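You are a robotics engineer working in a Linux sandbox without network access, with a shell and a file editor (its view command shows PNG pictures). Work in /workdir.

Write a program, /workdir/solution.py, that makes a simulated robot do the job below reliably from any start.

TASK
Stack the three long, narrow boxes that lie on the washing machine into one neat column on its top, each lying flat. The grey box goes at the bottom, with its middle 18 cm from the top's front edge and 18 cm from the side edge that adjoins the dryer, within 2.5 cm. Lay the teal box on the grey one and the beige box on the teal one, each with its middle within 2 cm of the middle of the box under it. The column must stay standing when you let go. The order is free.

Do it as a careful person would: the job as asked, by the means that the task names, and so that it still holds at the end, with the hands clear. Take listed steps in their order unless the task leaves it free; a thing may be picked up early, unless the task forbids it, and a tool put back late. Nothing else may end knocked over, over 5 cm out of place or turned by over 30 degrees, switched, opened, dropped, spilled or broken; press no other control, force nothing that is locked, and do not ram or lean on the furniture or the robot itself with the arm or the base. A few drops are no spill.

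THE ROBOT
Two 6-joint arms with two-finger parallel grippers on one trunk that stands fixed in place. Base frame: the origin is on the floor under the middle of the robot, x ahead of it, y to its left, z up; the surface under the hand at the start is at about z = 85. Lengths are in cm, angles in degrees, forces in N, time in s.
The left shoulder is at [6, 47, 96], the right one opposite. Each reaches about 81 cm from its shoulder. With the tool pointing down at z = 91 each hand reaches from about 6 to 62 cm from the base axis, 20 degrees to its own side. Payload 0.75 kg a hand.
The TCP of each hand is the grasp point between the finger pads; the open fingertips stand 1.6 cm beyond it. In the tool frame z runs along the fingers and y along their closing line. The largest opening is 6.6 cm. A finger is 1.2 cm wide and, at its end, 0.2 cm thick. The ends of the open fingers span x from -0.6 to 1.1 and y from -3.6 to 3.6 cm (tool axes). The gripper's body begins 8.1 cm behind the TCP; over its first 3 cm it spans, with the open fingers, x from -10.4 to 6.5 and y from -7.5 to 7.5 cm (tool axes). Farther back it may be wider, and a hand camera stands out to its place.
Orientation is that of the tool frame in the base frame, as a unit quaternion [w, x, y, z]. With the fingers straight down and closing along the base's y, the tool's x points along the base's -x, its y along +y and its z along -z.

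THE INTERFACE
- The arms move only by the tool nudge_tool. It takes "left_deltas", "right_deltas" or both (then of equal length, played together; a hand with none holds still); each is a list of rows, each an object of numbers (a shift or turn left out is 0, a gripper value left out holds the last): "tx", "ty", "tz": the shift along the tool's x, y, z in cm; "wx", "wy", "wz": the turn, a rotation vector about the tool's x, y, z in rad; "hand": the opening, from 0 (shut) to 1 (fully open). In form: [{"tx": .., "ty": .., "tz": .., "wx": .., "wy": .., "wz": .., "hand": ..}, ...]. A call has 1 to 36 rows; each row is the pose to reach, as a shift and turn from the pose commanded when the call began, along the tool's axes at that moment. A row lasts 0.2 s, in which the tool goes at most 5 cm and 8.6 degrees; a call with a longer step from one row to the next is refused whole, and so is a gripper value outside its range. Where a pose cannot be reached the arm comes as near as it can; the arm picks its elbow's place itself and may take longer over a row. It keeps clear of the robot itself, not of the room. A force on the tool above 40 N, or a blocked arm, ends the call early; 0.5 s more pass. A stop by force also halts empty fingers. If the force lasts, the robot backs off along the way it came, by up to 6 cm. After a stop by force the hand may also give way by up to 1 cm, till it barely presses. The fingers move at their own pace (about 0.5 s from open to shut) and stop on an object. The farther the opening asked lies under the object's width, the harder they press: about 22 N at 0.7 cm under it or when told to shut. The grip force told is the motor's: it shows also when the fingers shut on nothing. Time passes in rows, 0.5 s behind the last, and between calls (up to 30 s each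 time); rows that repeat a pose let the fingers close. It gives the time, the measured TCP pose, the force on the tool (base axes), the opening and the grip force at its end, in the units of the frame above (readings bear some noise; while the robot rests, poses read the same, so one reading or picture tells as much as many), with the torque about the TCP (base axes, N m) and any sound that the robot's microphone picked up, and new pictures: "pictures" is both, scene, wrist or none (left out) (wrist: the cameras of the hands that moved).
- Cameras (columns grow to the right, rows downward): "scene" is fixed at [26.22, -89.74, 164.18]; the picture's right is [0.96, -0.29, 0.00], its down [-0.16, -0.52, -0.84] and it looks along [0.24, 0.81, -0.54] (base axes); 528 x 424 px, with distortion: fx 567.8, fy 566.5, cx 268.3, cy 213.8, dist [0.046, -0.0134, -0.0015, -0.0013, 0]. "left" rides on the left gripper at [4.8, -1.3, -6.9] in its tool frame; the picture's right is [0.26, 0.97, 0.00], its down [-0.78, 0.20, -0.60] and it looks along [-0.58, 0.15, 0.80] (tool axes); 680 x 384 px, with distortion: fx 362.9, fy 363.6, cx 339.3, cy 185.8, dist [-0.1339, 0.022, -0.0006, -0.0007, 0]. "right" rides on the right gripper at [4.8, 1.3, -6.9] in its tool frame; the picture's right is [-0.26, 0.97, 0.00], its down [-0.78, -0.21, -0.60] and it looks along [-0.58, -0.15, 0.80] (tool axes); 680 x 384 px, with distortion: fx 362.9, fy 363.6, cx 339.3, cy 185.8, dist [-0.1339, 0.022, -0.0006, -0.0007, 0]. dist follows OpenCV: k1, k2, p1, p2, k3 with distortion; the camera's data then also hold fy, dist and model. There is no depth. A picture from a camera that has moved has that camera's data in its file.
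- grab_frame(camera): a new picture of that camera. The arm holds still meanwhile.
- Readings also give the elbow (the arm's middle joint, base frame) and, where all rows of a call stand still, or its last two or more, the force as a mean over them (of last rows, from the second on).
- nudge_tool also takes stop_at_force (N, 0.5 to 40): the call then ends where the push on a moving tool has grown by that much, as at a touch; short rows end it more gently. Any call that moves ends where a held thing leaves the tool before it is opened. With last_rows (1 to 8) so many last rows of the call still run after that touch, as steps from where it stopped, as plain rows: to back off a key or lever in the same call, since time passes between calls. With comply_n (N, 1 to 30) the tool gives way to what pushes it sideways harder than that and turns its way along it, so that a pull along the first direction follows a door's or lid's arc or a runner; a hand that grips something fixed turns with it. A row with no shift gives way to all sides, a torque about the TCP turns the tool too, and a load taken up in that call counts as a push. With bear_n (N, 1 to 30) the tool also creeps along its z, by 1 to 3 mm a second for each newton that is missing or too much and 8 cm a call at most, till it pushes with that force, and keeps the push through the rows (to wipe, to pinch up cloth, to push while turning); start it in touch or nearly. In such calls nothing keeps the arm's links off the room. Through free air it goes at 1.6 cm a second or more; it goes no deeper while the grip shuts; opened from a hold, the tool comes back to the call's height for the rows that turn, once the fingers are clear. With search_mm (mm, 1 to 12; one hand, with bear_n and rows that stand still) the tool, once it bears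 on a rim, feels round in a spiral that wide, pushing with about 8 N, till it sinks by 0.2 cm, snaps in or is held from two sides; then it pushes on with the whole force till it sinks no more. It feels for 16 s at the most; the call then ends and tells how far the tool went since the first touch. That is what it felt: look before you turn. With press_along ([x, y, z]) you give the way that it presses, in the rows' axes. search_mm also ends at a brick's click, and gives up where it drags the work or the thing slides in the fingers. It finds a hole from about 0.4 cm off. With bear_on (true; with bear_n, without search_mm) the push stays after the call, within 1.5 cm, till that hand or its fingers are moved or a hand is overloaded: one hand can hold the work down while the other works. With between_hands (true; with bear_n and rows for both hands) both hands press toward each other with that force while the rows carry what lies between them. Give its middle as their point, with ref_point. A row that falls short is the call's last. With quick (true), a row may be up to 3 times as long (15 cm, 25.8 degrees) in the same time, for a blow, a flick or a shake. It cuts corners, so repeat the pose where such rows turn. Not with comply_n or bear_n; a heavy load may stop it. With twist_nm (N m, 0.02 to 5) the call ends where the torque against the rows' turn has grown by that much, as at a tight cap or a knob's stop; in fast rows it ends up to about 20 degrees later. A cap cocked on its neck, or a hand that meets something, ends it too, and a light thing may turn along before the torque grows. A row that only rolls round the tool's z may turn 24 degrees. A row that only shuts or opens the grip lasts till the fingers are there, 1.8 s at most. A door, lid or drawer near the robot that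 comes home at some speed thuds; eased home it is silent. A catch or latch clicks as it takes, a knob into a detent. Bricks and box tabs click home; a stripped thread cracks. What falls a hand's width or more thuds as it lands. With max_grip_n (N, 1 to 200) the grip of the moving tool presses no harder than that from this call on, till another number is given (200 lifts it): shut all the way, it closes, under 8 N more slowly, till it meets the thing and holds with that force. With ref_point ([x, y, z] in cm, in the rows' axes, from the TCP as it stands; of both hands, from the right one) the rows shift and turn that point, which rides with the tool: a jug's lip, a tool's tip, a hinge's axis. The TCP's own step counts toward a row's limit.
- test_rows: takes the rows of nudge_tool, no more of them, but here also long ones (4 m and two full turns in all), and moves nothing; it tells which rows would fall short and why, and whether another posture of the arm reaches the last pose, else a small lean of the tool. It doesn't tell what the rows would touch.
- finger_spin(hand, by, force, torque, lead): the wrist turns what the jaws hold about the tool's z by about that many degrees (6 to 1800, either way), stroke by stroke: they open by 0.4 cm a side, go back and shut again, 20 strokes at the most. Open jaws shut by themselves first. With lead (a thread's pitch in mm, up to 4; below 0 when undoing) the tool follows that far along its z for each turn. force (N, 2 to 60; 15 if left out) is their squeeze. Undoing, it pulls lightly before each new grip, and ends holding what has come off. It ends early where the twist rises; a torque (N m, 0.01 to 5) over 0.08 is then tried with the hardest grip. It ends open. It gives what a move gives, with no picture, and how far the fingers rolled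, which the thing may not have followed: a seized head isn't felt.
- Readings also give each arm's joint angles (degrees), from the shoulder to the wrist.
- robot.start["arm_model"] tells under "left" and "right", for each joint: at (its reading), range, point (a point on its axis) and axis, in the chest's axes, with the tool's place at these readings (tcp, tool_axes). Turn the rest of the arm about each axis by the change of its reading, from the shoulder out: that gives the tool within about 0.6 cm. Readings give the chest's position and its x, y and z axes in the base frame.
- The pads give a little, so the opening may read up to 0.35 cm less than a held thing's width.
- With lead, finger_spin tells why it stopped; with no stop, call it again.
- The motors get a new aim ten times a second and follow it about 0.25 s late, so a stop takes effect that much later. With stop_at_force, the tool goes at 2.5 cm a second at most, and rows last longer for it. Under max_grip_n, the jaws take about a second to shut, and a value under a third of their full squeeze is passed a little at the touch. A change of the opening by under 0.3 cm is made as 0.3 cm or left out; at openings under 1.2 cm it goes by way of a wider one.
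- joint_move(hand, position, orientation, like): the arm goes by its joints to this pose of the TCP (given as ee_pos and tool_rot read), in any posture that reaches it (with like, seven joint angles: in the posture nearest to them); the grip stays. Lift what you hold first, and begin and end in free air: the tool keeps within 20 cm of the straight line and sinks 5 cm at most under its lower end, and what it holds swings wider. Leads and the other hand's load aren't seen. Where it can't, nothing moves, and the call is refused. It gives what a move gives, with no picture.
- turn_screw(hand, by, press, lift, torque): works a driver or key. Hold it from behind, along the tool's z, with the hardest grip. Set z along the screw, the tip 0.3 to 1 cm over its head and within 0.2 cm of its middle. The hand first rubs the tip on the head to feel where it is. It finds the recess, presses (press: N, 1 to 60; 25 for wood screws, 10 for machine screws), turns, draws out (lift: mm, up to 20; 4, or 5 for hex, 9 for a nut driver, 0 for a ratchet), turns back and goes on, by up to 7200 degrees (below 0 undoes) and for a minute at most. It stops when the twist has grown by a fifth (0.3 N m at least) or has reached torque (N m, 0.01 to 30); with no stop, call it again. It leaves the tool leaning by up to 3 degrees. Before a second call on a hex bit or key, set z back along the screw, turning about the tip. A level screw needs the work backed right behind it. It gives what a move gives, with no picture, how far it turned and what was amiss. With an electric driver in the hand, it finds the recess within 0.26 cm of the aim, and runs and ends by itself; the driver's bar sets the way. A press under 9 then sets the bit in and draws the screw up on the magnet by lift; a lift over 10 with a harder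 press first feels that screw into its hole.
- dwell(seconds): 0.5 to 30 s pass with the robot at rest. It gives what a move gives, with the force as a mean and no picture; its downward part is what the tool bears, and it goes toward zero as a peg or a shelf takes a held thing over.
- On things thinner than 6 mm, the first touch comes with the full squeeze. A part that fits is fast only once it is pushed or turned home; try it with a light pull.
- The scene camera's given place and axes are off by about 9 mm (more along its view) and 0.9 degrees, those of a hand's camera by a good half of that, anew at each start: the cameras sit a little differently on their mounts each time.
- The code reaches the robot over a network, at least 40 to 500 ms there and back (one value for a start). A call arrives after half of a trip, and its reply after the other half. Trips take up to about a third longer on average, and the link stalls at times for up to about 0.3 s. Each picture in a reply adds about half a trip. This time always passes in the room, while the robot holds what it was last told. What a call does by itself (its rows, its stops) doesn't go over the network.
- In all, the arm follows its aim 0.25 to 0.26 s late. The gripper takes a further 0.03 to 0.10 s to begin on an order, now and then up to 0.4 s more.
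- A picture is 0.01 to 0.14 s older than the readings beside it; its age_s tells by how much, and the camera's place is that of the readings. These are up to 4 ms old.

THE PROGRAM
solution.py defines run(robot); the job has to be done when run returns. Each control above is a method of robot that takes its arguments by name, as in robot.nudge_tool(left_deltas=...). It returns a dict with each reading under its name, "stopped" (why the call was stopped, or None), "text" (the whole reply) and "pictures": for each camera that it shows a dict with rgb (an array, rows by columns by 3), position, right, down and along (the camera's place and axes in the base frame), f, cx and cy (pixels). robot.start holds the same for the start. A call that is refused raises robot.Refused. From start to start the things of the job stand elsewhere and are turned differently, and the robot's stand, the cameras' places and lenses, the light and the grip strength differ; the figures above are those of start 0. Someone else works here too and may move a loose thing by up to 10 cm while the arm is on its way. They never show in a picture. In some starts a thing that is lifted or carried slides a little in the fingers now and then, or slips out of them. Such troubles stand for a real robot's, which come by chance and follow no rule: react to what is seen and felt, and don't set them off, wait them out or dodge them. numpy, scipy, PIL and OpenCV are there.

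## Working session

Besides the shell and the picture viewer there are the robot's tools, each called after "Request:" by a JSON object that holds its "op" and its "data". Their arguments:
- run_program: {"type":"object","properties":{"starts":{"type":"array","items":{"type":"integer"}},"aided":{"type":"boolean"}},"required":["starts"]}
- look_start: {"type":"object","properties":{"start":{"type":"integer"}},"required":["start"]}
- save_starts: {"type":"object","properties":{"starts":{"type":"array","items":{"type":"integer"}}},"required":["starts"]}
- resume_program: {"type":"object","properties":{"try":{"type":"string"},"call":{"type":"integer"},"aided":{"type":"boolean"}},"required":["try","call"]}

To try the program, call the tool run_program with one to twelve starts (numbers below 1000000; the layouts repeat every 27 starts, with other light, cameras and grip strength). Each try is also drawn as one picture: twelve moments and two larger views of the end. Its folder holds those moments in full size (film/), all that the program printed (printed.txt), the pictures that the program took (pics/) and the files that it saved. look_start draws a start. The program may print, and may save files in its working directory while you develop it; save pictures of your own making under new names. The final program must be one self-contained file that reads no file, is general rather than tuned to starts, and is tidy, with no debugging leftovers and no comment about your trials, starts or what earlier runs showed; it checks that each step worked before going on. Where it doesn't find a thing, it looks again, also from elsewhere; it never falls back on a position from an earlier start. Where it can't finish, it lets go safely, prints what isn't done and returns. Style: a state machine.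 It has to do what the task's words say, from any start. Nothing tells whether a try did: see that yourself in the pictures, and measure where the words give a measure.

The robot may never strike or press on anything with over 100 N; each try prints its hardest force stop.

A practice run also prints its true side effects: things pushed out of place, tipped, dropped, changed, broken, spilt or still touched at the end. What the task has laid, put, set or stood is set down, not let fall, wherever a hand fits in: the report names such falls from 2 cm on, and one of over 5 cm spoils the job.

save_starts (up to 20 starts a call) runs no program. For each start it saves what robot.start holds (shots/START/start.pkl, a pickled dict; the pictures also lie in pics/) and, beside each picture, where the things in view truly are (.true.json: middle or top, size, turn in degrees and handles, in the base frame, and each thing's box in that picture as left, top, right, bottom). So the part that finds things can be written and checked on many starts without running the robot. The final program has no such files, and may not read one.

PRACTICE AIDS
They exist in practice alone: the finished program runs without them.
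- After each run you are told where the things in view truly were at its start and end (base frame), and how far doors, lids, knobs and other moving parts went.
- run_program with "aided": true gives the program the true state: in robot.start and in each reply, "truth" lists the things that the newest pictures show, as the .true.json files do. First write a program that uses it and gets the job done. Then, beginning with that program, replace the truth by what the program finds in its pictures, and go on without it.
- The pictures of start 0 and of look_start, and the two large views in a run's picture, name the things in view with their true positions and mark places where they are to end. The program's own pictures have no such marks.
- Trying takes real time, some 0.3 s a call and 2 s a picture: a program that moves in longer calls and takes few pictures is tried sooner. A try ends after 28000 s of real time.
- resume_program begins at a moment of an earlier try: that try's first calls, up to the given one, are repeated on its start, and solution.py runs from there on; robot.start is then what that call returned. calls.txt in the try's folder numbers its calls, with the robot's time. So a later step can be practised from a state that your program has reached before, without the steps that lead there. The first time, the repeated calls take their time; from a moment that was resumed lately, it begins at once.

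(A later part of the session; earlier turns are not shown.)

```bash
cd /workdir && ls && cat build.sh && wc -l src/*.py && cat src/p1_base.py src/p2_see.py
```

```text
build.sh
dev
m_right0.png
m_scene0.png
m_scene1.png
mosaic.py
pics
runs
shots
solution.py
src
src_v1
start0
summ.py
z.png
#!/bin/bash
cd /workdir
{ cat src/p1_base.py; echo; cat src/p2_see.py; echo; cat src/p3_world.py src/p4_plan.py src/p5_act.py; } > dev/sol.py
if [ "$1" = final ]; then cp dev/sol.py solution.py; else cat dev/sol.py dev/tail.py > solution.py; fi
python3 -c "import solution"; rm -rf __pycache__; wc -l solution.py
  182 src/p1_base.py
  329 src/p2_see.py
  182 src/p3_world.py
  206 src/p4_plan.py
  342 src/p5_act.py
 1241 total
"""Stack three long boxes (grey, teal, beige) into a column on a washing machine.

Seeing:   the edges of the boxes, of the machine's top and of the fingers are
          fitted to the pictures.  This also corrects the poses of the cameras,
          and so of the hands.
Planning: the column stands near the end of the arms' reach, so each move picks
          an arm and a slant of the hand.  A box that no arm can bring in one go
          is first put down where one can.
Acting:   a state machine moves one box at a time, looks again after each move
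          and goes on from what it sees.

Lengths are in cm and angles in rad.  Poses are 4 x 4 matrices in the base frame.
"""
from collections import namedtuple
from enum import Enum, auto
from itertools import product

import cv2
import numpy as np
from scipy.spatial.transform import Rotation

DEG = np.pi / 180
UP = np.array([0.0, 0.0, 1.0])

# The job
ORDER = ("grey", "teal", "beige")
FROM_FRONT = FROM_SIDE = 18.0
TOLERANCE = (2.5, 2.0, 2.0)
BOX_HALF = np.array([15.5, 2.5, 2.5])
BOX_HEIGHT = 2 * BOX_HALF[2]
TOP_HALF = np.array([27.5, 30.0, 0.0])
TOP_Z = 85.0

# The robot
FINGERS_DOWN = np.diag([-1.0, 1.0, -1.0])
FULL_OPENING = 6.6
HAND_LENGTH = 20.0      # from the wrist's centre to the TCP
ARM_LENGTH = 60.6       # from the shoulder to the wrist's centre
REACH = 60.0            # the same with the elbow still a little bent
SAG = 4.0               # how far a loaded hand may trail its command on the way up
DRAG = 0.7              # how far it may trail on the way down
DRAG_LIFT = 3.0         # of the command while a box is drawn along the top
FINGERTIP = 1.6         # beyond the TCP
CLEARANCE = 2.5         # of a carried box over what it passes
GRIP_FORCE = 13.0       # holds a carton without denting it
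FINGER_OUTLINE = np.array([[1.46, 4.55, -1.0], [0.98, 3.29, 1.6],
                           [-0.04, 3.27, 1.6], [-1.62, 3.69, -3.0]])


# --------------------------------------------------------------------------- geometry

def frame(rotation=np.eye(3), origin=(0.0, 0.0, 0.0)):
    pose = np.eye(4)
    pose[:3, :3], pose[:3, 3] = rotation, origin
    return pose


def turn(vector):
    return Rotation.from_rotvec(vector).as_matrix()


def flat_pose(x, y, z, yaw):
    return frame(turn(yaw * UP), (x, y, z))


def yaw_of(pose):
    return np.arctan2(pose[1, 0], pose[0, 0])


def tilt_of(pose):
    return np.arccos(np.clip(pose[2, 2], -1.0, 1.0))


def skew_between(a, b):
    """The angle between the long axes of two boxes, seen from above."""
    return abs((yaw_of(a) - yaw_of(b) + np.pi / 2) % np.pi - np.pi / 2)


def offset_between(a, b):
    return np.linalg.norm(a[:2, 3] - b[:2, 3])


def level_z(level):
    """The height of the middle of a box that has so many boxes under it."""
    return TOP_Z + (level + 0.5) * BOX_HEIGHT


def level_of(pose):
    return int(round((pose[2, 3] - level_z(0)) / BOX_HEIGHT))


def is_flat(pose):
    return tilt_of(pose) < 5 * DEG


def laid_flat(pose, level):
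    return flat_pose(*pose[:2, 3], level_z(max(level, 0)), yaw_of(pose))


def normalised(pose):
    """The same box with its x pointing away from the robot and its z up; levelled if it lies flat."""
    twins = [pose @ frame(turn(half * np.pi * UP) @ turn([quarter * np.pi / 2, 0, 0]))
             for half, quarter in product(range(2), range(4))]
    pose = max(twins, key=lambda twin: twin[0, 0] + twin[2, 2])
    return laid_flat(pose, level_of(pose)) if is_flat(pose) else pose


def without(things, name):
    return [thing for other, thing in things.items() if other != name]


def transform(pose, points):
    return points @ pose[:3, :3].T + pose[:3, 3]


def to_local(pose, points):
    return (points - pose[:3, 3]) @ pose[:3, :3]


def displaced(pose, step):
    """The pose shifted by step[:3] and turned about its own origin by step[3:]."""
    return frame(turn(step[3:]) @ pose[:3, :3], pose[:3, 3] + step[:3])


def displacement(a, b):
    """The step that takes pose a to pose b."""
    return np.r_[b[:3, 3] - a[:3, 3], Rotation.from_matrix(b[:3, :3] @ a[:3, :3].T).as_rotvec()]


def is_near(a, b, distance, angle):
    step = displacement(a, b)
    return np.linalg.norm(step[:3]) < distance and np.linalg.norm(step[3:]) < angle


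def shifted(pose, vector):
    return frame(pose[:3, :3], pose[:3, 3] + vector)


def between(a, b, share):
    return displaced(a, share * displacement(a, b))


def unit(vectors):
    return vectors / (np.linalg.norm(vectors, axis=-1, keepdims=True) + 1e-12)


def ramp(values, low, high):
    return np.clip((values - low) / (high - low), 0.0, 1.0)


def spread(shift, angle):
    """Standard deviations of a pose that is free in all six ways."""
    return np.array([shift] * 3 + [angle] * 3)


def flat_spread(shift, angle):
    """Standard deviations of a pose that can only slide and turn on a level surface."""
    return np.array([shift, shift, 1e-4, 1e-6, 1e-6, angle])


FIXED = spread(1e-4, 1e-6)


def box_distance(pose, points, axes=3):
    """Signed distance of points from a box; with axes=2, from its footprint."""
    beyond = (np.abs(to_local(pose, points)) - BOX_HALF)[..., :axes]
    return np.linalg.norm(np.maximum(beyond, 0.0), axis=-1) + np.minimum(beyond.max(axis=-1), 0.0)


def rests_on(upper, lower):
    return level_of(upper) == level_of(lower) + 1 and box_distance(lower, upper[:3, 3], 2) < 0.5


BOX_RIM = np.array([[x, y, 0.0] for x in np.linspace(-1, 1, 21) for y in (-1, 0, 1)]) * BOX_HALF


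def gap_between(a, b):
    """The gap between the footprints of two boxes, below zero where they overlap."""
    return min(box_distance(a, transform(b, BOX_RIM), 2).min(),
               box_distance(b, transform(a, BOX_RIM), 2).min())


# --------------------------------------------------------------------------- edge models

def edge_samples(start, end, face, outward, count):
    """Rows of (point, direction, normal of the face, way out of the face) along an edge."""
    points = start + np.outer(np.linspace(0.08, 0.92, count), end - start)
    return np.stack(np.broadcast_arrays(points, unit(end - start), face, outward), axis=1)


def cuboid_samples(half, faces, spacing):
    rows = []
    for face in faces:
        for outward in (*np.eye(3), *-np.eye(3)):
            if face @ outward == 0:
                along = np.cross(face, outward) * half
                middle = (face + outward) * half
                count = max(6, int(2 * np.linalg.norm(along) / spacing))
                rows.append(edge_samples(middle - along, middle + along, face, outward, count))
    return np.concatenate(rows)


def finger_corners(opening):
    """The outline of each finger as the hand's camera sees it, in the tool frame."""
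    one = FINGER_OUTLINE + [0.0, (opening - FULL_OPENING) / 2, 0.0]
    return one, one * [1, -1, 1]


def finger_samples(opening):
    rows = []
    for corners in finger_corners(opening):
        for start, end in zip(corners, corners[1:]):
            outward = unit((start + end) / 2 - corners.mean(axis=0))
            rows.append(edge_samples(start, end, UP, outward, 14))
    return np.concatenate(rows)


BOX_SAMPLES = cuboid_samples(BOX_HALF, (*np.eye(3), *-np.eye(3)), 1.0)
TOP_SAMPLES = cuboid_samples(TOP_HALF, (UP,), 1.5)


class Placed:
    """Something whose pose is estimated: `prior` and `sigma` tell what is expected of it."""

    def __init__(self, pose, sigma):
        self.expect(pose, sigma)

    def expect(self, pose, sigma):
        self.pose = self.prior = pose
        self.sigma = sigma


class Body(Placed):
    """A thing with straight edges; its name is that of the colour map in which it stands out."""

    def __init__(self, name, samples, pose, sigma):
        super().__init__(pose, sigma)
        self.name, self.samples = name, samples
        self.is_box = name in ORDER

    def hides(self, eye, points):
        """Which of the points lie behind this box, seen from the eye."""
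        half = BOX_HALF + [0.3, 0.3, -0.15]
        start = to_local(self.pose, eye)
        ray = to_local(self.pose, points) - start + 1e-9
        a, b = (-half - start) / ray, (half - start) / ray
        enter, leave = np.minimum(a, b).max(axis=1), np.maximum(a, b).min(axis=1)
        return (enter < leave) & (enter < 1.0) & (leave > 0.0)


# --------------------------------------------------------------------------- pictures

Outline = namedtuple("Outline", "index points pixels normals")
Edges = namedtuple("Edges", "index points slopes offsets found")


def camera_pose(picture):
    axes = np.array([picture["right"], picture["down"], picture["along"]]).T
    return frame(Rotation.from_matrix(axes).as_matrix(), picture["position"])


class View(Placed):
    """A picture with its camera, its colour maps and the pixels that the robot blocks."""

    def __init__(self, name, picture):
        super().__init__(camera_pose(picture), spread(1.2, 0.55 * DEG))
        self.name = name
        self.focal = np.array([picture["f"], picture.get("fy", picture["f"])])
        self.centre = np.array([picture["cx"], picture["cy"]])
        self.distortion = picture.get("dist", np.zeros(5))
        self.rgb = cv2.GaussianBlur(np.asarray(picture["rgb"], np.float32), (0, 0), 0.8)
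        self.blocked = np.zeros(self.rgb.shape[:2], np.uint8)
        self.maps, self.likeness = {}, {}

    def project(self, points):
        """Pixels of the points; those behind the camera land far outside the picture."""
        local = to_local(self.pose, points)
        depth = np.maximum(local[..., 2], 1e-3)
        x, y = np.clip(local[..., 0] / depth, -4, 4), np.clip(local[..., 1] / depth, -4, 4)
        k1, k2, p1, p2, k3 = self.distortion
        r2 = np.minimum(x * x + y * y, 2.0)
        radial = 1 + r2 * (k1 + r2 * (k2 + r2 * k3))
        bent = (x * radial + 2 * p1 * x * y + p2 * (r2 + 2 * x * x),
                y * radial + 2 * p2 * x * y + p1 * (r2 + 2 * y * y))
        return np.stack(bent, axis=-1) * self.focal + self.centre

    @staticmethod
    def read(image, pixels, outside=0):
        """The image's values at a two-dimensional array of pixels."""
        return cv2.remap(image, pixels.astype(np.float32), None, cv2.INTER_LINEAR,
                         borderMode=cv2.BORDER_CONSTANT, borderValue=outside)

    def is_free(self, pixels):
        return self.read(self.blocked, pixels, outside=255) == 0

    def block_spheres(self, spheres):
        depths = to_local(self.pose, spheres[:, :3])[:, 2]
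        for pixel, depth, radius in zip(self.project(spheres[:, :3]), depths, spheres[:, 3]):
            if depth > 2 * radius:
                size = int(self.focal[0] * radius / depth)
                cv2.circle(self.blocked, tuple(map(int, pixel)), size, 255, -1)

    def block_fingers(self, tool, opening):
        for corners in finger_corners(opening):
            upper, tip_a, tip_b, lower = self.project(transform(tool, corners))
            wedge = np.array([tip_a + 900 * unit(upper - tip_a), tip_a,
                              tip_b, tip_b + 900 * unit(lower - tip_b)]).astype(np.int32)
            cv2.fillPoly(self.blocked, [wedge], 255)
            cv2.polylines(self.blocked, [wedge], True, 255, 11)

    def white(self, points):
        """The colour of the machine's top: that of the brighter ones among the points."""
        pixels = self.project(points)
        colours = self.read(self.rgb, pixels)[self.is_free(pixels)]
        if len(colours) < 100:
            colours = self.rgb[::4, ::4].reshape(-1, 3)
        brightness = colours.sum(axis=1)
        low, high = np.percentile(brightness, [70, 92])
        return np.median(colours[(brightness >= low) & (brightness <= high)], axis=0)

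    def make_maps(self, white):
        """For each kind of thing, a map that drops by one or more across its outline."""
        red, green, blue = np.log((self.rgb + 10) / (white + 10)).astype(np.float32).transpose(2, 0, 1)
        teal = ramp(green - red, 0.1, 0.4)
        beige = ramp(red - blue, 0.15, 0.38)
        neutral = (1 - teal) * (1 - ramp(red - blue, 0.22, 0.38))
        self.maps = {"teal": teal, "beige": beige, "grey": neutral * np.clip(-green, 0, 2) / 0.3,
                     "top": blue / 0.12, "fingers": np.clip(-green, 0.5, 1.6) / 0.4}
        self.likeness = {"teal": teal, "beige": beige, "top": ramp(blue, -0.25, -0.1),
                         "grey": neutral * ramp(-green, 0.12, 0.3) * (1 - ramp(-green, 1.3, 1.7))}

    def outline(self, body, bodies):
        """The samples on a body's silhouette that no other box hides."""
        rows = body.samples @ body.pose[:3, :3].T
        points, eye = rows[:, 0] + body.pose[:3, 3], self.pose[:3, 3]
        keep = to_local(self.pose, points)[:, 2] > 1.0
        if body.is_box:
            facing = np.einsum("nk,njk->nj", eye - points, rows[:, 2:])
            keep &= (facing[:, 0] > 0) & (facing[:, 1] <= 0)
        for other in bodies:
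            if other.is_box and other.name != body.name:
                keep &= ~other.hides(eye, points)
        index = np.flatnonzero(keep)
        rows, points = rows[index], points[index]
        pixels = self.project(points)
        normals = unit(self.project(points + 0.05 * rows[:, 1]) - pixels)[:, ::-1] * [1, -1]
        outward = self.project(points + 0.05 * rows[:, 3]) - pixels
        return Outline(index, points, pixels, normals * np.sign((normals * outward).sum(axis=1))[:, None])

    def contrast(self, name, pixels, normals, width):
        """How well the samples of each trial outline part the thing from its surroundings."""
        inner, outer = pixels - width * normals, pixels + width * normals
        drop = self.read(self.maps[name], inner) - self.read(self.maps[name], outer)
        return np.where(self.is_free(inner) & self.is_free(outer), np.clip(drop, -0.3, 1.0), 0.4)

    def is_sharp(self, pixels, normals):
        """Which of the edges are those of things; a shadow's edge is soft."""
        steps = np.array([-3.5, -2.5, -0.5, 0.5, 2.5, 3.5])
        colours = self.read(self.rgb, pixels[:, None] + steps[:, None] * normals[:, None])
        inner, middle, outer = np.linalg.norm(colours[:, ::2] - colours[:, 1::2], axis=2).T
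        return np.minimum(inner, outer) < 0.4 * middle

    def edges(self, body, bodies, radius):
        """The body's edges in the picture, within the radius (pixels) of where they are expected."""
        index, points, pixels, normals = self.outline(body, bodies)
        if not len(index):
            return Edges(index, points, points, np.zeros(0), np.zeros(0, bool))
        steps = np.arange(-radius - 2.0, radius + 2.01, 0.5)
        lines = pixels[:, None] + steps[:, None] * normals[:, None]
        colours, feature = self.read(self.rgb, lines), self.read(self.maps[body.name], lines)
        gate = np.clip(feature[:, :-6] - feature[:, 6:], 0.0, 0.4) / 0.4
        response = gate * np.linalg.norm(colours[:, 4:-2] - colours[:, 2:-4], axis=2)
        peak = response[:, 1:-1].argmax(axis=1) + 1
        before, best, after = (response[np.arange(len(peak)), peak + k] for k in (-1, 0, 1))
        found = (best >= before) & (best >= after) & (best > 2.5)
        fraction = 0.25 * (before - after) / np.minimum(before - 2 * best + after, -1e-6)
        offsets = np.where(found, steps[peak + 3] + fraction, 0.0)
        found &= self.is_sharp(pixels + offsets[:, None] * normals, normals)
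        slopes = np.stack([((self.project(points + 0.01 * axis) - pixels) * normals).sum(axis=1) / 0.01
                           for axis in np.eye(3)], axis=1)
        free = self.is_free(lines).all(axis=1)
        return Edges(index[free], points[free], slopes[free], offsets[free], found[free])


# --------------------------------------------------------------------------- fitting

Support = namedtuple("Support", "found visible")


def align(mover, views, bodies, others, widths, trials, slack=1.0):
    """Search the pose of one view or body around its prior, from coarse to fine."""
    random = np.random.default_rng(0)
    sigma = slack * mover.sigma
    mean, covariance = np.zeros(6), np.diag(sigma ** 2)
    for width in widths:
        mover.pose = displaced(mover.prior, mean)
        steps = random.multivariate_normal(mean, covariance, trials)
        turns = turn(steps[:, 3:]) @ turn(mean[3:]).T
        origin, origins = mover.pose[:3, 3], mover.prior[:3, 3] + steps[:, None, :3]
        scores = -((steps / sigma) ** 2).sum(axis=1)
        for view in views:
            for body in bodies:
                _, points, _, normals = view.outline(body, others)
                if not len(points):
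                    continue
                if mover is view:
                    points = (points - origins) @ turns + origin
                else:
                    points = (points - origin) @ turns.transpose(0, 2, 1) + origins
                scores += view.contrast(body.name, view.project(points), normals, width).sum(axis=1)
        best = steps[np.argsort(-scores)[:trials // 14]]
        mean = best.mean(axis=0)
        covariance = 1.6 * np.cov(best.T) + np.diag((0.02 * sigma) ** 2)
    mover.pose = displaced(mover.prior, mean)


def refine(movers, views, bodies, others, radii=(3, 2, 2)):
    """Adjust the movers' poses together till the bodies' outlines lie on the pictures' edges."""
    weights = np.concatenate([mover.sigma ** -2.0 for mover in movers])
    for radius in radii:
        blocks, offsets = [np.zeros((0, len(weights)))], [np.zeros(0)]
        for view in views:
            for body in bodies:
                edges = view.edges(body, others, radius)
                points, slopes = edges.points[edges.found], edges.slopes[edges.found]
                block = np.zeros((len(points), len(movers), 6))
                for k, mover in enumerate(movers):
                    if mover is view or mover is body:
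                        rows = np.c_[slopes, np.cross(points - mover.pose[:3, 3], slopes)]
                        block[:, k] = rows if mover is body else -rows
                blocks.append(block.reshape(len(points), len(weights)))
                offsets.append(edges.offsets[edges.found])
        slopes, offsets = np.concatenate(blocks), np.concatenate(offsets)
        strayed = np.concatenate([displacement(mover.prior, mover.pose) for mover in movers])
        step = np.zeros(len(weights))
        for _ in range(4):
            weighted = slopes.T * (0.4 / (1 + (offsets - slopes @ step) ** 2))
            information = weighted @ slopes + np.diag(weights)
            step = np.linalg.solve(information, weighted @ offsets - weights * strayed)
        for mover, part in zip(movers, step.reshape(-1, 6)):
            mover.pose = displaced(mover.pose, part)


def support(body, views, others, chosen=None):
    """How many of the body's visible samples (of the chosen ones, if given) lie on an edge."""
    found = visible = 0
    for view in views:
        edges = view.edges(body, others, 2)
        counted = np.ones(len(edges.index), bool) if chosen is None else chosen[edges.index]
        found += int((edges.found & (np.abs(edges.offsets) < 1.5) & counted).sum())
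        visible += int(counted.sum())
    return Support(found, visible)


def confirms(seen, share, count):
    return seen.found >= max(count, share * seen.visible)


def evidence(body, views, others):
    found, visible = support(body, views, others)
    return found - 0.7 * (visible - found)


CELL = 0.5
GRID = np.stack(np.meshgrid(np.arange(10, 100, CELL), np.arange(-60, 70, CELL), [0.0], indexing="ij"),
                axis=-1)[:, :, 0]


def likeness_at(name, views, points):
    """How much the points look like the named thing, averaged over the views that show them."""
    total, count = 0.003, 0.01
    for view in views:
        pixels = view.project(points)
        free = view.is_free(pixels)
        total, count = total + free * view.read(view.likeness[name], pixels), count + free
    return (total / count).astype(np.float32)


def box_kernel(yaw):
    """A filter that answers to a box's upper face with something else around it."""
    axis = np.arange(-20, 20.1, CELL)
    cells = np.stack(np.meshgrid(axis, axis, [0.0], indexing="ij"), axis=-1)[:, :, 0]
    along, across, _ = np.abs(cells @ turn(yaw * UP)).transpose(2, 0, 1)
    inside = (along < BOX_HALF[0]) & (across < BOX_HALF[1] - 0.3)
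    sides = (along < BOX_HALF[0]) & (np.abs(across - BOX_HALF[1] - 1.8) < 1.3)
    ends = (np.abs(along - BOX_HALF[0] - 1.8) < 1.3) & (across < BOX_HALF[1])
    return (inside / inside.sum() - 0.6 * sides / sides.sum() - 0.3 * ends / ends.sum()).astype(np.float32)


YAWS = np.arange(-88, 90, 4) * DEG
KERNELS = [box_kernel(yaw) for yaw in YAWS]


def ground_for_boxes(views, top):
    """Where a box's middle may lie: on the top or, as long as that isn't known, amid white."""
    if top is not None:
        return (np.abs(to_local(top, GRID)[..., :2]) < TOP_HALF[:2] + 1.0).all(axis=-1)
    white = likeness_at("top", views, GRID + TOP_Z * UP)
    return cv2.blur(white, (int(36 / CELL), int(44 / CELL)), borderType=cv2.BORDER_CONSTANT) > 0.28


def search_box(name, views, level, ground, count):
    """The likeliest places of a box that lies flat at this level."""
    likeness = likeness_at(name, views, GRID + (level_z(level) + BOX_HALF[2]) * UP)
    answers = np.array([cv2.filter2D(likeness, -1, kernel) * ground for kernel in KERNELS])
    poses = []
    while len(poses) < count and answers.max() > 0.2:
        k, i, j = np.unravel_index(answers.argmax(), answers.shape)
        poses.append(flat_pose(*GRID[i, j, :2], level_z(level), YAWS[k]))
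        answers[:, box_distance(poses[-1], GRID, 2) < 0.0] = 0.0
    return poses
```

```bash
cd /workdir && cat src/p3_world.py src/p4_plan.py
```

```text
# --------------------------------------------------------------------------- keeping track

AHEAD = GRID[40:130:3, 80:200:3] + TOP_Z * UP
BOX_ENDS = np.abs(BOX_SAMPLES[:, 1, 0]) < 0.5
TOP_EDGES = [TOP_SAMPLES[:, 3] @ outward > 0.5 for outward in (*np.eye(3)[:2], *-np.eye(3)[:2])]
IN_HAND = np.array([1.5, 0.7, 0.7, 2 * DEG, 5 * DEG, 2.5 * DEG])
LEANING = np.array([1.5, 1.2, 1.0, 8 * DEG, 4 * DEG, 3 * DEG])
TILTS = np.array([[0, 12, 0], [0, -12, 0], [30, 0, 0], [-30, 0, 0]]) * DEG
# Searches for a box's outline: a step aside, since shadows mislead, and the widths in pixels.
BOX_SEARCHES = ((0.0, ()), (0.0, (9, 7, 5, 4, 3, 2)), *((aside, (3, 2, 2, 2)) for aside in (0.0, -1.6, 1.6)))


def is_seen(body, views, others):
    return (confirms(support(body, views, others), 0.5, 25)
            and confirms(support(body, views, others, BOX_ENDS), 0.4, 4))


def is_gone(body, views, others):
    found, visible = support(body, views, others)
    return visible >= 40 and found < 0.4 * visible


def best_of(bodies, views, others):
    return max(filter(None, bodies), key=lambda body: evidence(body, views, others), default=None)


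def fit_box(name, guesses, sigma, views, others):
    """The box near one of the guessed poses that the views show best; None if they show none."""
    bodies = []
    for pose, (aside, widths) in product(guesses, BOX_SEARCHES):
        body = Body(name, BOX_SAMPLES, shifted(pose, aside * pose[:3, 1]), sigma)
        align(body, views, [body], others, widths, 200)
        refine([body], views, [body], others)
        if is_seen(body, views, others):
            bodies.append(body)
    return best_of(bodies, views, others)


def fit_top(views, boxes):
    """The machine's top: the large white rectangle on which the boxes lie."""
    middles = np.array([box.pose[:2, 3] for box in boxes])
    low, high = middles.max(axis=0) - TOP_HALF[:2], middles.min(axis=0) + TOP_HALF[:2]
    sigma = flat_spread(4.0, 2 * DEG)
    sigma[1] = 1.5
    tops = []
    for x, y in product(np.linspace(low[0] + 14, high[0] - 14, 4), np.arange(low[1] + 2, high[1], 3.0)):
        top = Body("top", TOP_SAMPLES, flat_pose(x, y, TOP_Z, 0.0), sigma)
        align(top, views, [top], boxes, (12, 9, 6, 4, 3), 150)
        refine([top], views, [top], boxes, (5, 3))
        tops.append(top)
    top = best_of(tops, views, boxes)
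    top.expect(top.pose, flat_spread(3.0, 3 * DEG))
    return top


def grey_place(top, views):
    """The first box's place, by the side beyond which another white top lies; None if that is unclear."""
    strip = np.array([[[x, TOP_HALF[1] + y, 0.0] for x in range(-22, 23, 2)] for y in range(5, 12)])
    left, right = (likeness_at("top", views, transform(top, strip * [1, side, 1])).mean() for side in (1, -1))
    if abs(left - right) < 0.15:
        return None
    side = np.sign(left - right)
    return top @ frame(origin=(FROM_FRONT - TOP_HALF[0], side * (TOP_HALF[1] - FROM_SIDE), BOX_HALF[2]))


class Sight:
    """Keeps track of the machine's top and the boxes with the three cameras."""

    def __init__(self, robot, arms):
        self.robot, self.arms = robot, arms
        self.whites = {}
        self.scene_camera = self.top = self.goal = None
        self.boxes = {}

    def take(self, camera):
        picture = self.robot.grab_frame(camera=camera)["pictures"][camera]
        view = View(camera, picture)
        view.make_maps(self.whites.setdefault(camera, view.white(AHEAD)))
        if camera in self.arms:
            self.arms[camera].place_view(view)
        elif self.scene_camera is not None:
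            view.expect(self.scene_camera, FIXED)
        for hand, arm in self.arms.items():
            if hand != camera:
                view.block_spheres(arm.spheres())
        return view

    def is_covered(self, name):
        return any(rests_on(other, self.boxes[name]) for other in without(self.boxes, name))

    def search(self, name, views, others):
        """Look for a box wherever it could lie: on the top, on or under another box, or against one."""
        ground = ground_for_boxes(views, self.top)
        places, sigma = search_box(name, views, 0, ground, 5), flat_spread(1.2, 3 * DEG)
        if self.top is None:
            sigma[2] = 1.0      # the scene camera's distance is not known yet
            return fit_box(name, places, sigma, views, others)
        for other in others:
            level = level_of(other.pose)
            places += search_box(name, views, level + 1, box_distance(other.pose, GRID, 2) < 0.5, 1)
            if level > 0:
                places.append(laid_flat(other.pose, level - 1))
        flat = fit_box(name, places, sigma, views, others)
        if len(views) == 1 or flat and confirms(support(flat, views, others), 0.75, 0):
            return flat
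        places = search_box(name, views, 0.4, ground, 2) + search_box(name, views, 1.0, ground, 1)
        tilted = fit_box(name, [place @ frame(turn(tilt)) for place in places for tilt in TILTS], LEANING, views, others)
        if tilted and not is_flat(normalised(tilted.pose)):
            if not flat or evidence(tilted, views, others) > evidence(flat, views, others) + 25:
                return tilted
        return flat

    def locate_boxes(self, views, newer=()):
        """The boxes that the views show, and those that are hidden from them and taken to be unmoved."""
        older = [Body(name, BOX_SAMPLES, pose, FIXED) for name, pose in self.boxes.items()]
        bodies = {body.name: body for body in (*older, *newer)}
        seen, hidden = [], []
        for name in sorted(reversed(ORDER), key=lambda name: -level_of(bodies[name].pose) if name in bodies else 0):
            believed, others = bodies.pop(name, None), list(bodies.values())
            covered = believed and any(rests_on(other.pose, believed.pose) for other in others)
            guesses = [body.pose for body in (*older, *newer) if body.name == name]
            body = fit_box(name, guesses, flat_spread(0.8, 2 * DEG), views, others)
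            if not covered and not (body and confirms(support(body, views, others), 0.65, 0)):
                body = best_of([body, self.search(name, views, others)], views, others)
            if body:
                body.prior = laid_flat(body.pose, 0) if self.top is None else normalised(body.pose)
                body.sigma = flat_spread(3.0, 5 * DEG) if is_flat(body.prior) else LEANING
                body.pose = body.pose if self.top is None else body.prior
                seen.append(body)
                bodies[name] = body
            elif believed and (covered or not is_gone(believed, views, others)):
                hidden.append(believed)
                bodies[name] = believed
        return seen, hidden

    def observe(self, needed=ORDER):
        """Look with all cameras; tells whether the needed boxes were seen and no other one is lost."""
        views = scene, *hands = [self.take(camera) for camera in ("scene", *self.arms)]
        first = self.top is None
        top = [] if first else [Body("top", TOP_SAMPLES, self.top, FIXED)]
        seen, hidden = self.locate_boxes([scene])
        boxes = seen + hidden
        if not boxes + top:
            return False
        refine([scene] + seen, [scene], seen, boxes, (6, 4, 3))
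        for view in hands:
            align(view, [view], boxes + top, boxes, (16, 14, 12, 10, 8, 6, 5, 4, 3, 2), 500, 1.5 if first else 1.0)
        refine(views + seen, views, boxes + top, boxes, (4, 3, 2))
        seen, hidden = self.locate_boxes(views, seen)
        boxes = seen + hidden
        if first and len(seen) < len(ORDER):
            return False
        top = top or [fit_top(views, boxes)]
        refine(views + seen + top, views, boxes + top, boxes, (5, 4, 3, 2, 2))
        if first:
            self.goal = grey_place(top[0].pose, views)
            if self.goal is None or not all(confirms(support(top[0], views, boxes, edge), 0.4, 12) for edge in TOP_EDGES):
                return False
            self.scene_camera, self.top = scene.pose, top[0].pose
        for view in hands:
            if confirms(Support(*np.sum([support(body, [view], boxes) for body in boxes + top], axis=0)), 0.45, 30):
                self.arms[view.name].learn(view.pose)
        self.boxes.update({box.name: normalised(box.pose) for box in seen})
        return len(boxes) == len(ORDER) and all(box.name not in needed or self.is_covered(box.name) for box in hidden)

    def watch_held(self, name, expected, hand):
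        """The pose of a box in a hand as the other two cameras show it, and whether another box has moved."""
        views = [self.take(camera) for camera in ("scene", *self.arms) if camera != hand]
        bodies = {other: Body(other, BOX_SAMPLES, pose, FIXED) for other, pose in self.boxes.items() if other != name}
        held = fit_box(name, [expected], IN_HAND, views, list(bodies.values()))
        held = held or Body(name, BOX_SAMPLES, expected, FIXED)
        moved = False
        for other, believed in bodies.items():
            rest = without(bodies, other) + [held]
            if self.is_covered(other) or fit_box(other, [believed.pose], flat_spread(0.4, DEG), views, rest):
                continue
            body = self.search(other, views, rest)
            if body and confirms(support(body, views, rest), 0.6, 45) and offset_between(body.pose, believed.pose) > 2.0:
                self.boxes[other], moved = normalised(body.pose), True
        return held.pose, moved


# --------------------------------------------------------------------------- planning

Move = namedtuple("Move", "hand name source target grasp lifted ease final", defaults=[False])


def grasp_pose(offset, pitch):
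    """The tool's pose in the frame of a box that it grips so far before its middle."""
    headroom = 6.4 * np.cos(pitch) - 5.4 * np.sin(pitch)    # of the hand's camera over the TCP
    camera_over_box = offset < 10
    depth = np.clip(headroom - 1.2, 1.2, 2.2) if camera_over_box else 2.0
    return frame(turn([0.0, -pitch, 0.0]) @ FINGERS_DOWN, (-offset, 0.0, BOX_HALF[2] - depth))


# Grasps in order of preference.  A box hangs level only when it is held at its middle.
LIFTING = np.array([grasp_pose(offset, pitch * DEG)
                    for offset, pitch in ((0, 25), (0, 29), (0, 33), (0, 15), (0.8, 33), (0, 0))])
DRAGGING = np.array([grasp_pose(offset, pitch * DEG) for offset, pitch in
                     ((7, 25), (10.5, 25), (10.5, 35), (13, 35), (13, 45), (13, 52), (4, 25), (-8, 15),
                      (13, 10), (-13, 15))])
HAND_POINTS = np.array([[x, side * y, z] for side in (-1, 1) for x, y, z in (
    (0.3, 3.6, 1.6), (1.4, 4.7, -1.0), (-1.0, 4.7, -1.0), (1.5, 6.0, -4.0), (-1.5, 6.0, -4.0),
    (2.0, 7.4, -7.0), (-2.0, 7.4, -7.0), (3.0, 7.5, -8.1), (3.0, 4.5, -8.1), (3.0, 7.5, -11.0),
    (5.4, 1.3, -6.4), (6.5, 2.0, -8.1), (-10.4, 2.0, -8.1), (4.0, 3.0, -15.0), (5.0, 3.0, -20.0))])
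AMPLE = 3.0             # ease beyond this counts for nothing


def finger_depth(grasp):
    """How far the fingertips reach down beside the box."""
    return BOX_HALF[2] - grasp[2, 3] + FINGERTIP


def wrist_of(tools):
    return tools[..., :3, 3] - HAND_LENGTH * tools[..., :3, 2]


def spare_reach(shoulder, tools, lift=0.0):
    return REACH - np.linalg.norm(wrist_of(tools) + lift * UP - shoulder, axis=-1)


def within_reach(shoulder, tool):
    return shifted(tool, min(spare_reach(shoulder, tool), 0.0) * unit(wrist_of(tool) - shoulder))


def lean_of(shoulder, tool):
    """How far the upper arm leans forward to hold the tool at this pose."""
    way = wrist_of(tool) - shoulder
    return np.arccos(unit(way)[2]) - np.arccos(min(np.linalg.norm(way) / ARM_LENGTH, 1.0))


def raised(shoulder, tool, height, most=0.7):
    """The pose so much higher, and drawn back along the box till the shoulder joint does the lifting.

    That joint sticks when it turns round, so it must come from above all the way down.
    """
    back = unit(np.cross(UP, tool[:3, 1]))
    span = max(height, 3.0)
    for slant in np.linspace(0.0, most, 15):
        way = UP + slant * back
        if lean_of(shoulder, tool) - lean_of(shoulder, shifted(tool, span * way)) > 0.8 * DEG * span:
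            break
    return shifted(tool, height * way)


def through(corners, stride):
    """Poses that lead from the first corner through the others, none over a stride from the last."""
    poses = []
    for start, end in zip(corners, corners[1:]):
        step = displacement(start, end)
        count = int(np.ceil(max(np.linalg.norm(step[:3]), np.linalg.norm(step[3:]) / (2 * DEG), 0.1) / stride))
        poses += [displaced(start, step * k / count) for k in range(1, count + 1)]
    return poses


def route(shoulder, start, end, height):
    """Poses that go up to the height, across and down."""
    corners = [start, raised(shoulder, start, max(height - start[2, 3], 0.0), 0.35),
               raised(shoulder, end, max(height - end[2, 3], 0.0)), end]
    poses = [start] + [within_reach(shoulder, pose) for pose in through(corners, 2.5)]
    return through(poses, 3.5)


def carry_route(shoulder, start, end, hold, others):
    """The lowest route on which the held box (at `hold` in the tool frame) clears the others."""
    lowest = max(level_of(start @ hold), level_of(end @ hold))
    for level in range(lowest, len(ORDER)):
        height = level_z(level) + (end - end @ hold)[2, 3] + SAG + CLEARANCE
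        path = route(shoulder, start, end, height)
        if all(gap_between(tool @ hold, other) > (1.5 if level_of(other) == level else 6.5)
               for other in others if level_of(other) >= level for tool in path):
            break
    return path


class Planner:
    """Chooses the next move.  The `ease` of a move is its least margin of reach or room."""

    def __init__(self, shoulders, top, goal, boxes, built):
        self.shoulders, self.top, self.boxes = shoulders, top, boxes
        self.waiting = ORDER[built:]
        self.column = [boxes[name] for name in ORDER[:built]] or [self.foot_of_column(goal)]
        while len(self.column) < len(ORDER):
            self.column.append(shifted(self.column[-1], BOX_HEIGHT * UP))

    def foot_of_column(self, goal):
        """The first box's place, turned just enough for the arm near the last box to reach the top."""
        last = self.boxes[ORDER[-1]][:3, 3]
        shoulder = min(self.shoulders.values(), key=lambda point: np.linalg.norm(point - last))

        def merit(place):
            lift = (len(ORDER) - 1) * BOX_HEIGHT + CLEARANCE
            return min(spare_reach(shoulder, place @ LIFTING, lift).max(), 2.0) - 3.0 * skew_between(place, goal)

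        return max((goal @ flat_pose(0, 0, 0, yaw * DEG) for yaw in range(-16, 17, 4)), key=merit)

    def eases(self, pose, grasps, others, lift):
        """The ease of each hand with each grasp on a box at this pose."""
        tools = pose @ grasps
        points = HAND_POINTS @ tools[:, :3, :3].transpose(0, 2, 1) + tools[:, None, :3, 3]
        room = np.min([box_distance(other, points).min(axis=1) for other in others], axis=0) - 0.2
        reach = np.array([spare_reach(shoulder, tools, lift) for shoulder in self.shoulders.values()])
        return np.minimum(np.minimum(reach, 2 * room), AMPLE)

    def move(self, name, source, target, others, lifted=True):
        """The easiest way to take a box from the source to the target among the other boxes."""
        grasps = LIFTING if lifted else DRAGGING
        taking = self.eases(source, grasps, others, CLEARANCE + 1.0)
        leaving = self.eases(target, grasps, others, CLEARANCE)
        eases = np.minimum(taking, leaving)
        for other in others:
            if other[2, 3] > source[2, 3] + 1.0:
                eases = np.minimum(eases, 2 * gap_between(source, other))
            if level_of(other) >= level_of(target):
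                eases = np.minimum(eases, 2 * gap_between(target, other) - 1.5)
        merits = eases + 0.01 * (taking + leaving) - 0.1 * np.arange(len(grasps)) * (eases > 0.8)
        hand, grasp = np.unravel_index(merits.argmax(), merits.shape)
        return Move(list(self.shoulders)[hand], name, source, target, grasps[grasp], lifted, eases[hand, grasp])

    def final_move(self, name, boxes):
        """The move that would put a box on the column when its turn has come."""
        level = ORDER.index(name)
        others = self.column[:level] + [boxes[later] for later in ORDER[level + 1:]]
        return self.move(name, boxes[name], self.column[level], others)._replace(final=True)

    def prospect(self, boxes):
        """How well the waiting boxes lie: best if each can go on the column, next best if it can be lifted."""
        total = 0.0
        for name in self.waiting:
            ease = self.final_move(name, boxes).ease
            if ease >= 0:
                total += 3 * AMPLE + ease
            else:
                total += self.eases(boxes[name], LIFTING, without(boxes, name), CLEARANCE).max() + 0.3 * ease
        return total

    def spare_places(self, source):
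        """Places on the top to put a box down, each with whether the box must be lifted there."""
        across = np.arange(5.0 - TOP_HALF[1], TOP_HALF[1] - 4.9, 2.0)
        for x, y, yaw in product(np.array([10.0, 14.0, 18.0]) - TOP_HALF[0], across, (0, -12, 12, -24, 24)):
            place = self.top @ flat_pose(x, y, BOX_HALF[2], yaw * DEG)
            if gap_between(place, self.column[0]) > 2.5:
                yield place, True
        for distance in np.arange(4.0, 30.0, 2.0) if level_of(source) == 0 and is_flat(source) else ():
            place = shifted(source, -distance * source[:3, 0])
            if (np.abs(to_local(self.top, place[:3, 3])[:2]) < TOP_HALF[:2] - [10.0, 2.0]).all():
                yield place, False

    def side_move(self, names):
        """The move of one of these boxes to a spare place that betters the prospect most, if any does."""
        least = self.prospect(self.boxes) + 1.2
        best, best_merit = None, -np.inf
        for name in names:
            source, others = self.boxes[name], without(self.boxes, name)
            for place, lifted in self.spare_places(source):
                move = self.move(name, source, place, others, lifted)
                if move.ease < 0:
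                    continue
                prospect = self.prospect({**self.boxes, name: place})
                room = min(7.0, *(gap_between(place, other) for other in others + self.column[:1]))
                merit = (prospect + 3.0 * np.sqrt(min(move.ease, 2.0)) + 0.2 * room - 0.5 * (not lifted)
                         - 0.02 * offset_between(source, place) - skew_between(place, self.column[0]))
                if prospect >= least and merit > best_merit:
                    best, best_merit = move, merit
        return best

    def cut_short(self, move):
        """The move changed so that it ends at the nearest free place on the top."""
        hand, others = list(self.shoulders).index(move.hand), without(self.boxes, move.name)

        def merit(place):
            ease = self.eases(place, move.grasp[None], others, CLEARANCE)[hand, 0]
            room = min(gap_between(place, other) for other in others) - 2.0
            return min(ease, room, 1.5) - 0.01 * offset_between(place, move.target)

        places = [laid_flat(move.source, 0)] + [place for place, lifted in self.spare_places(move.source) if lifted]
        return move._replace(target=max(places, key=merit), final=False)

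    def next_move(self):
        """The next move toward the column, or None if there is none."""
        final, *later = (self.final_move(name, self.boxes) for name in self.waiting)
        if final.ease < 0.3:
            return self.side_move(self.waiting) or (final if final.ease > -1.5 else None)
        if later and later[0].ease < 1.8:
            return self.side_move([later[0].name]) or final
        return final
```

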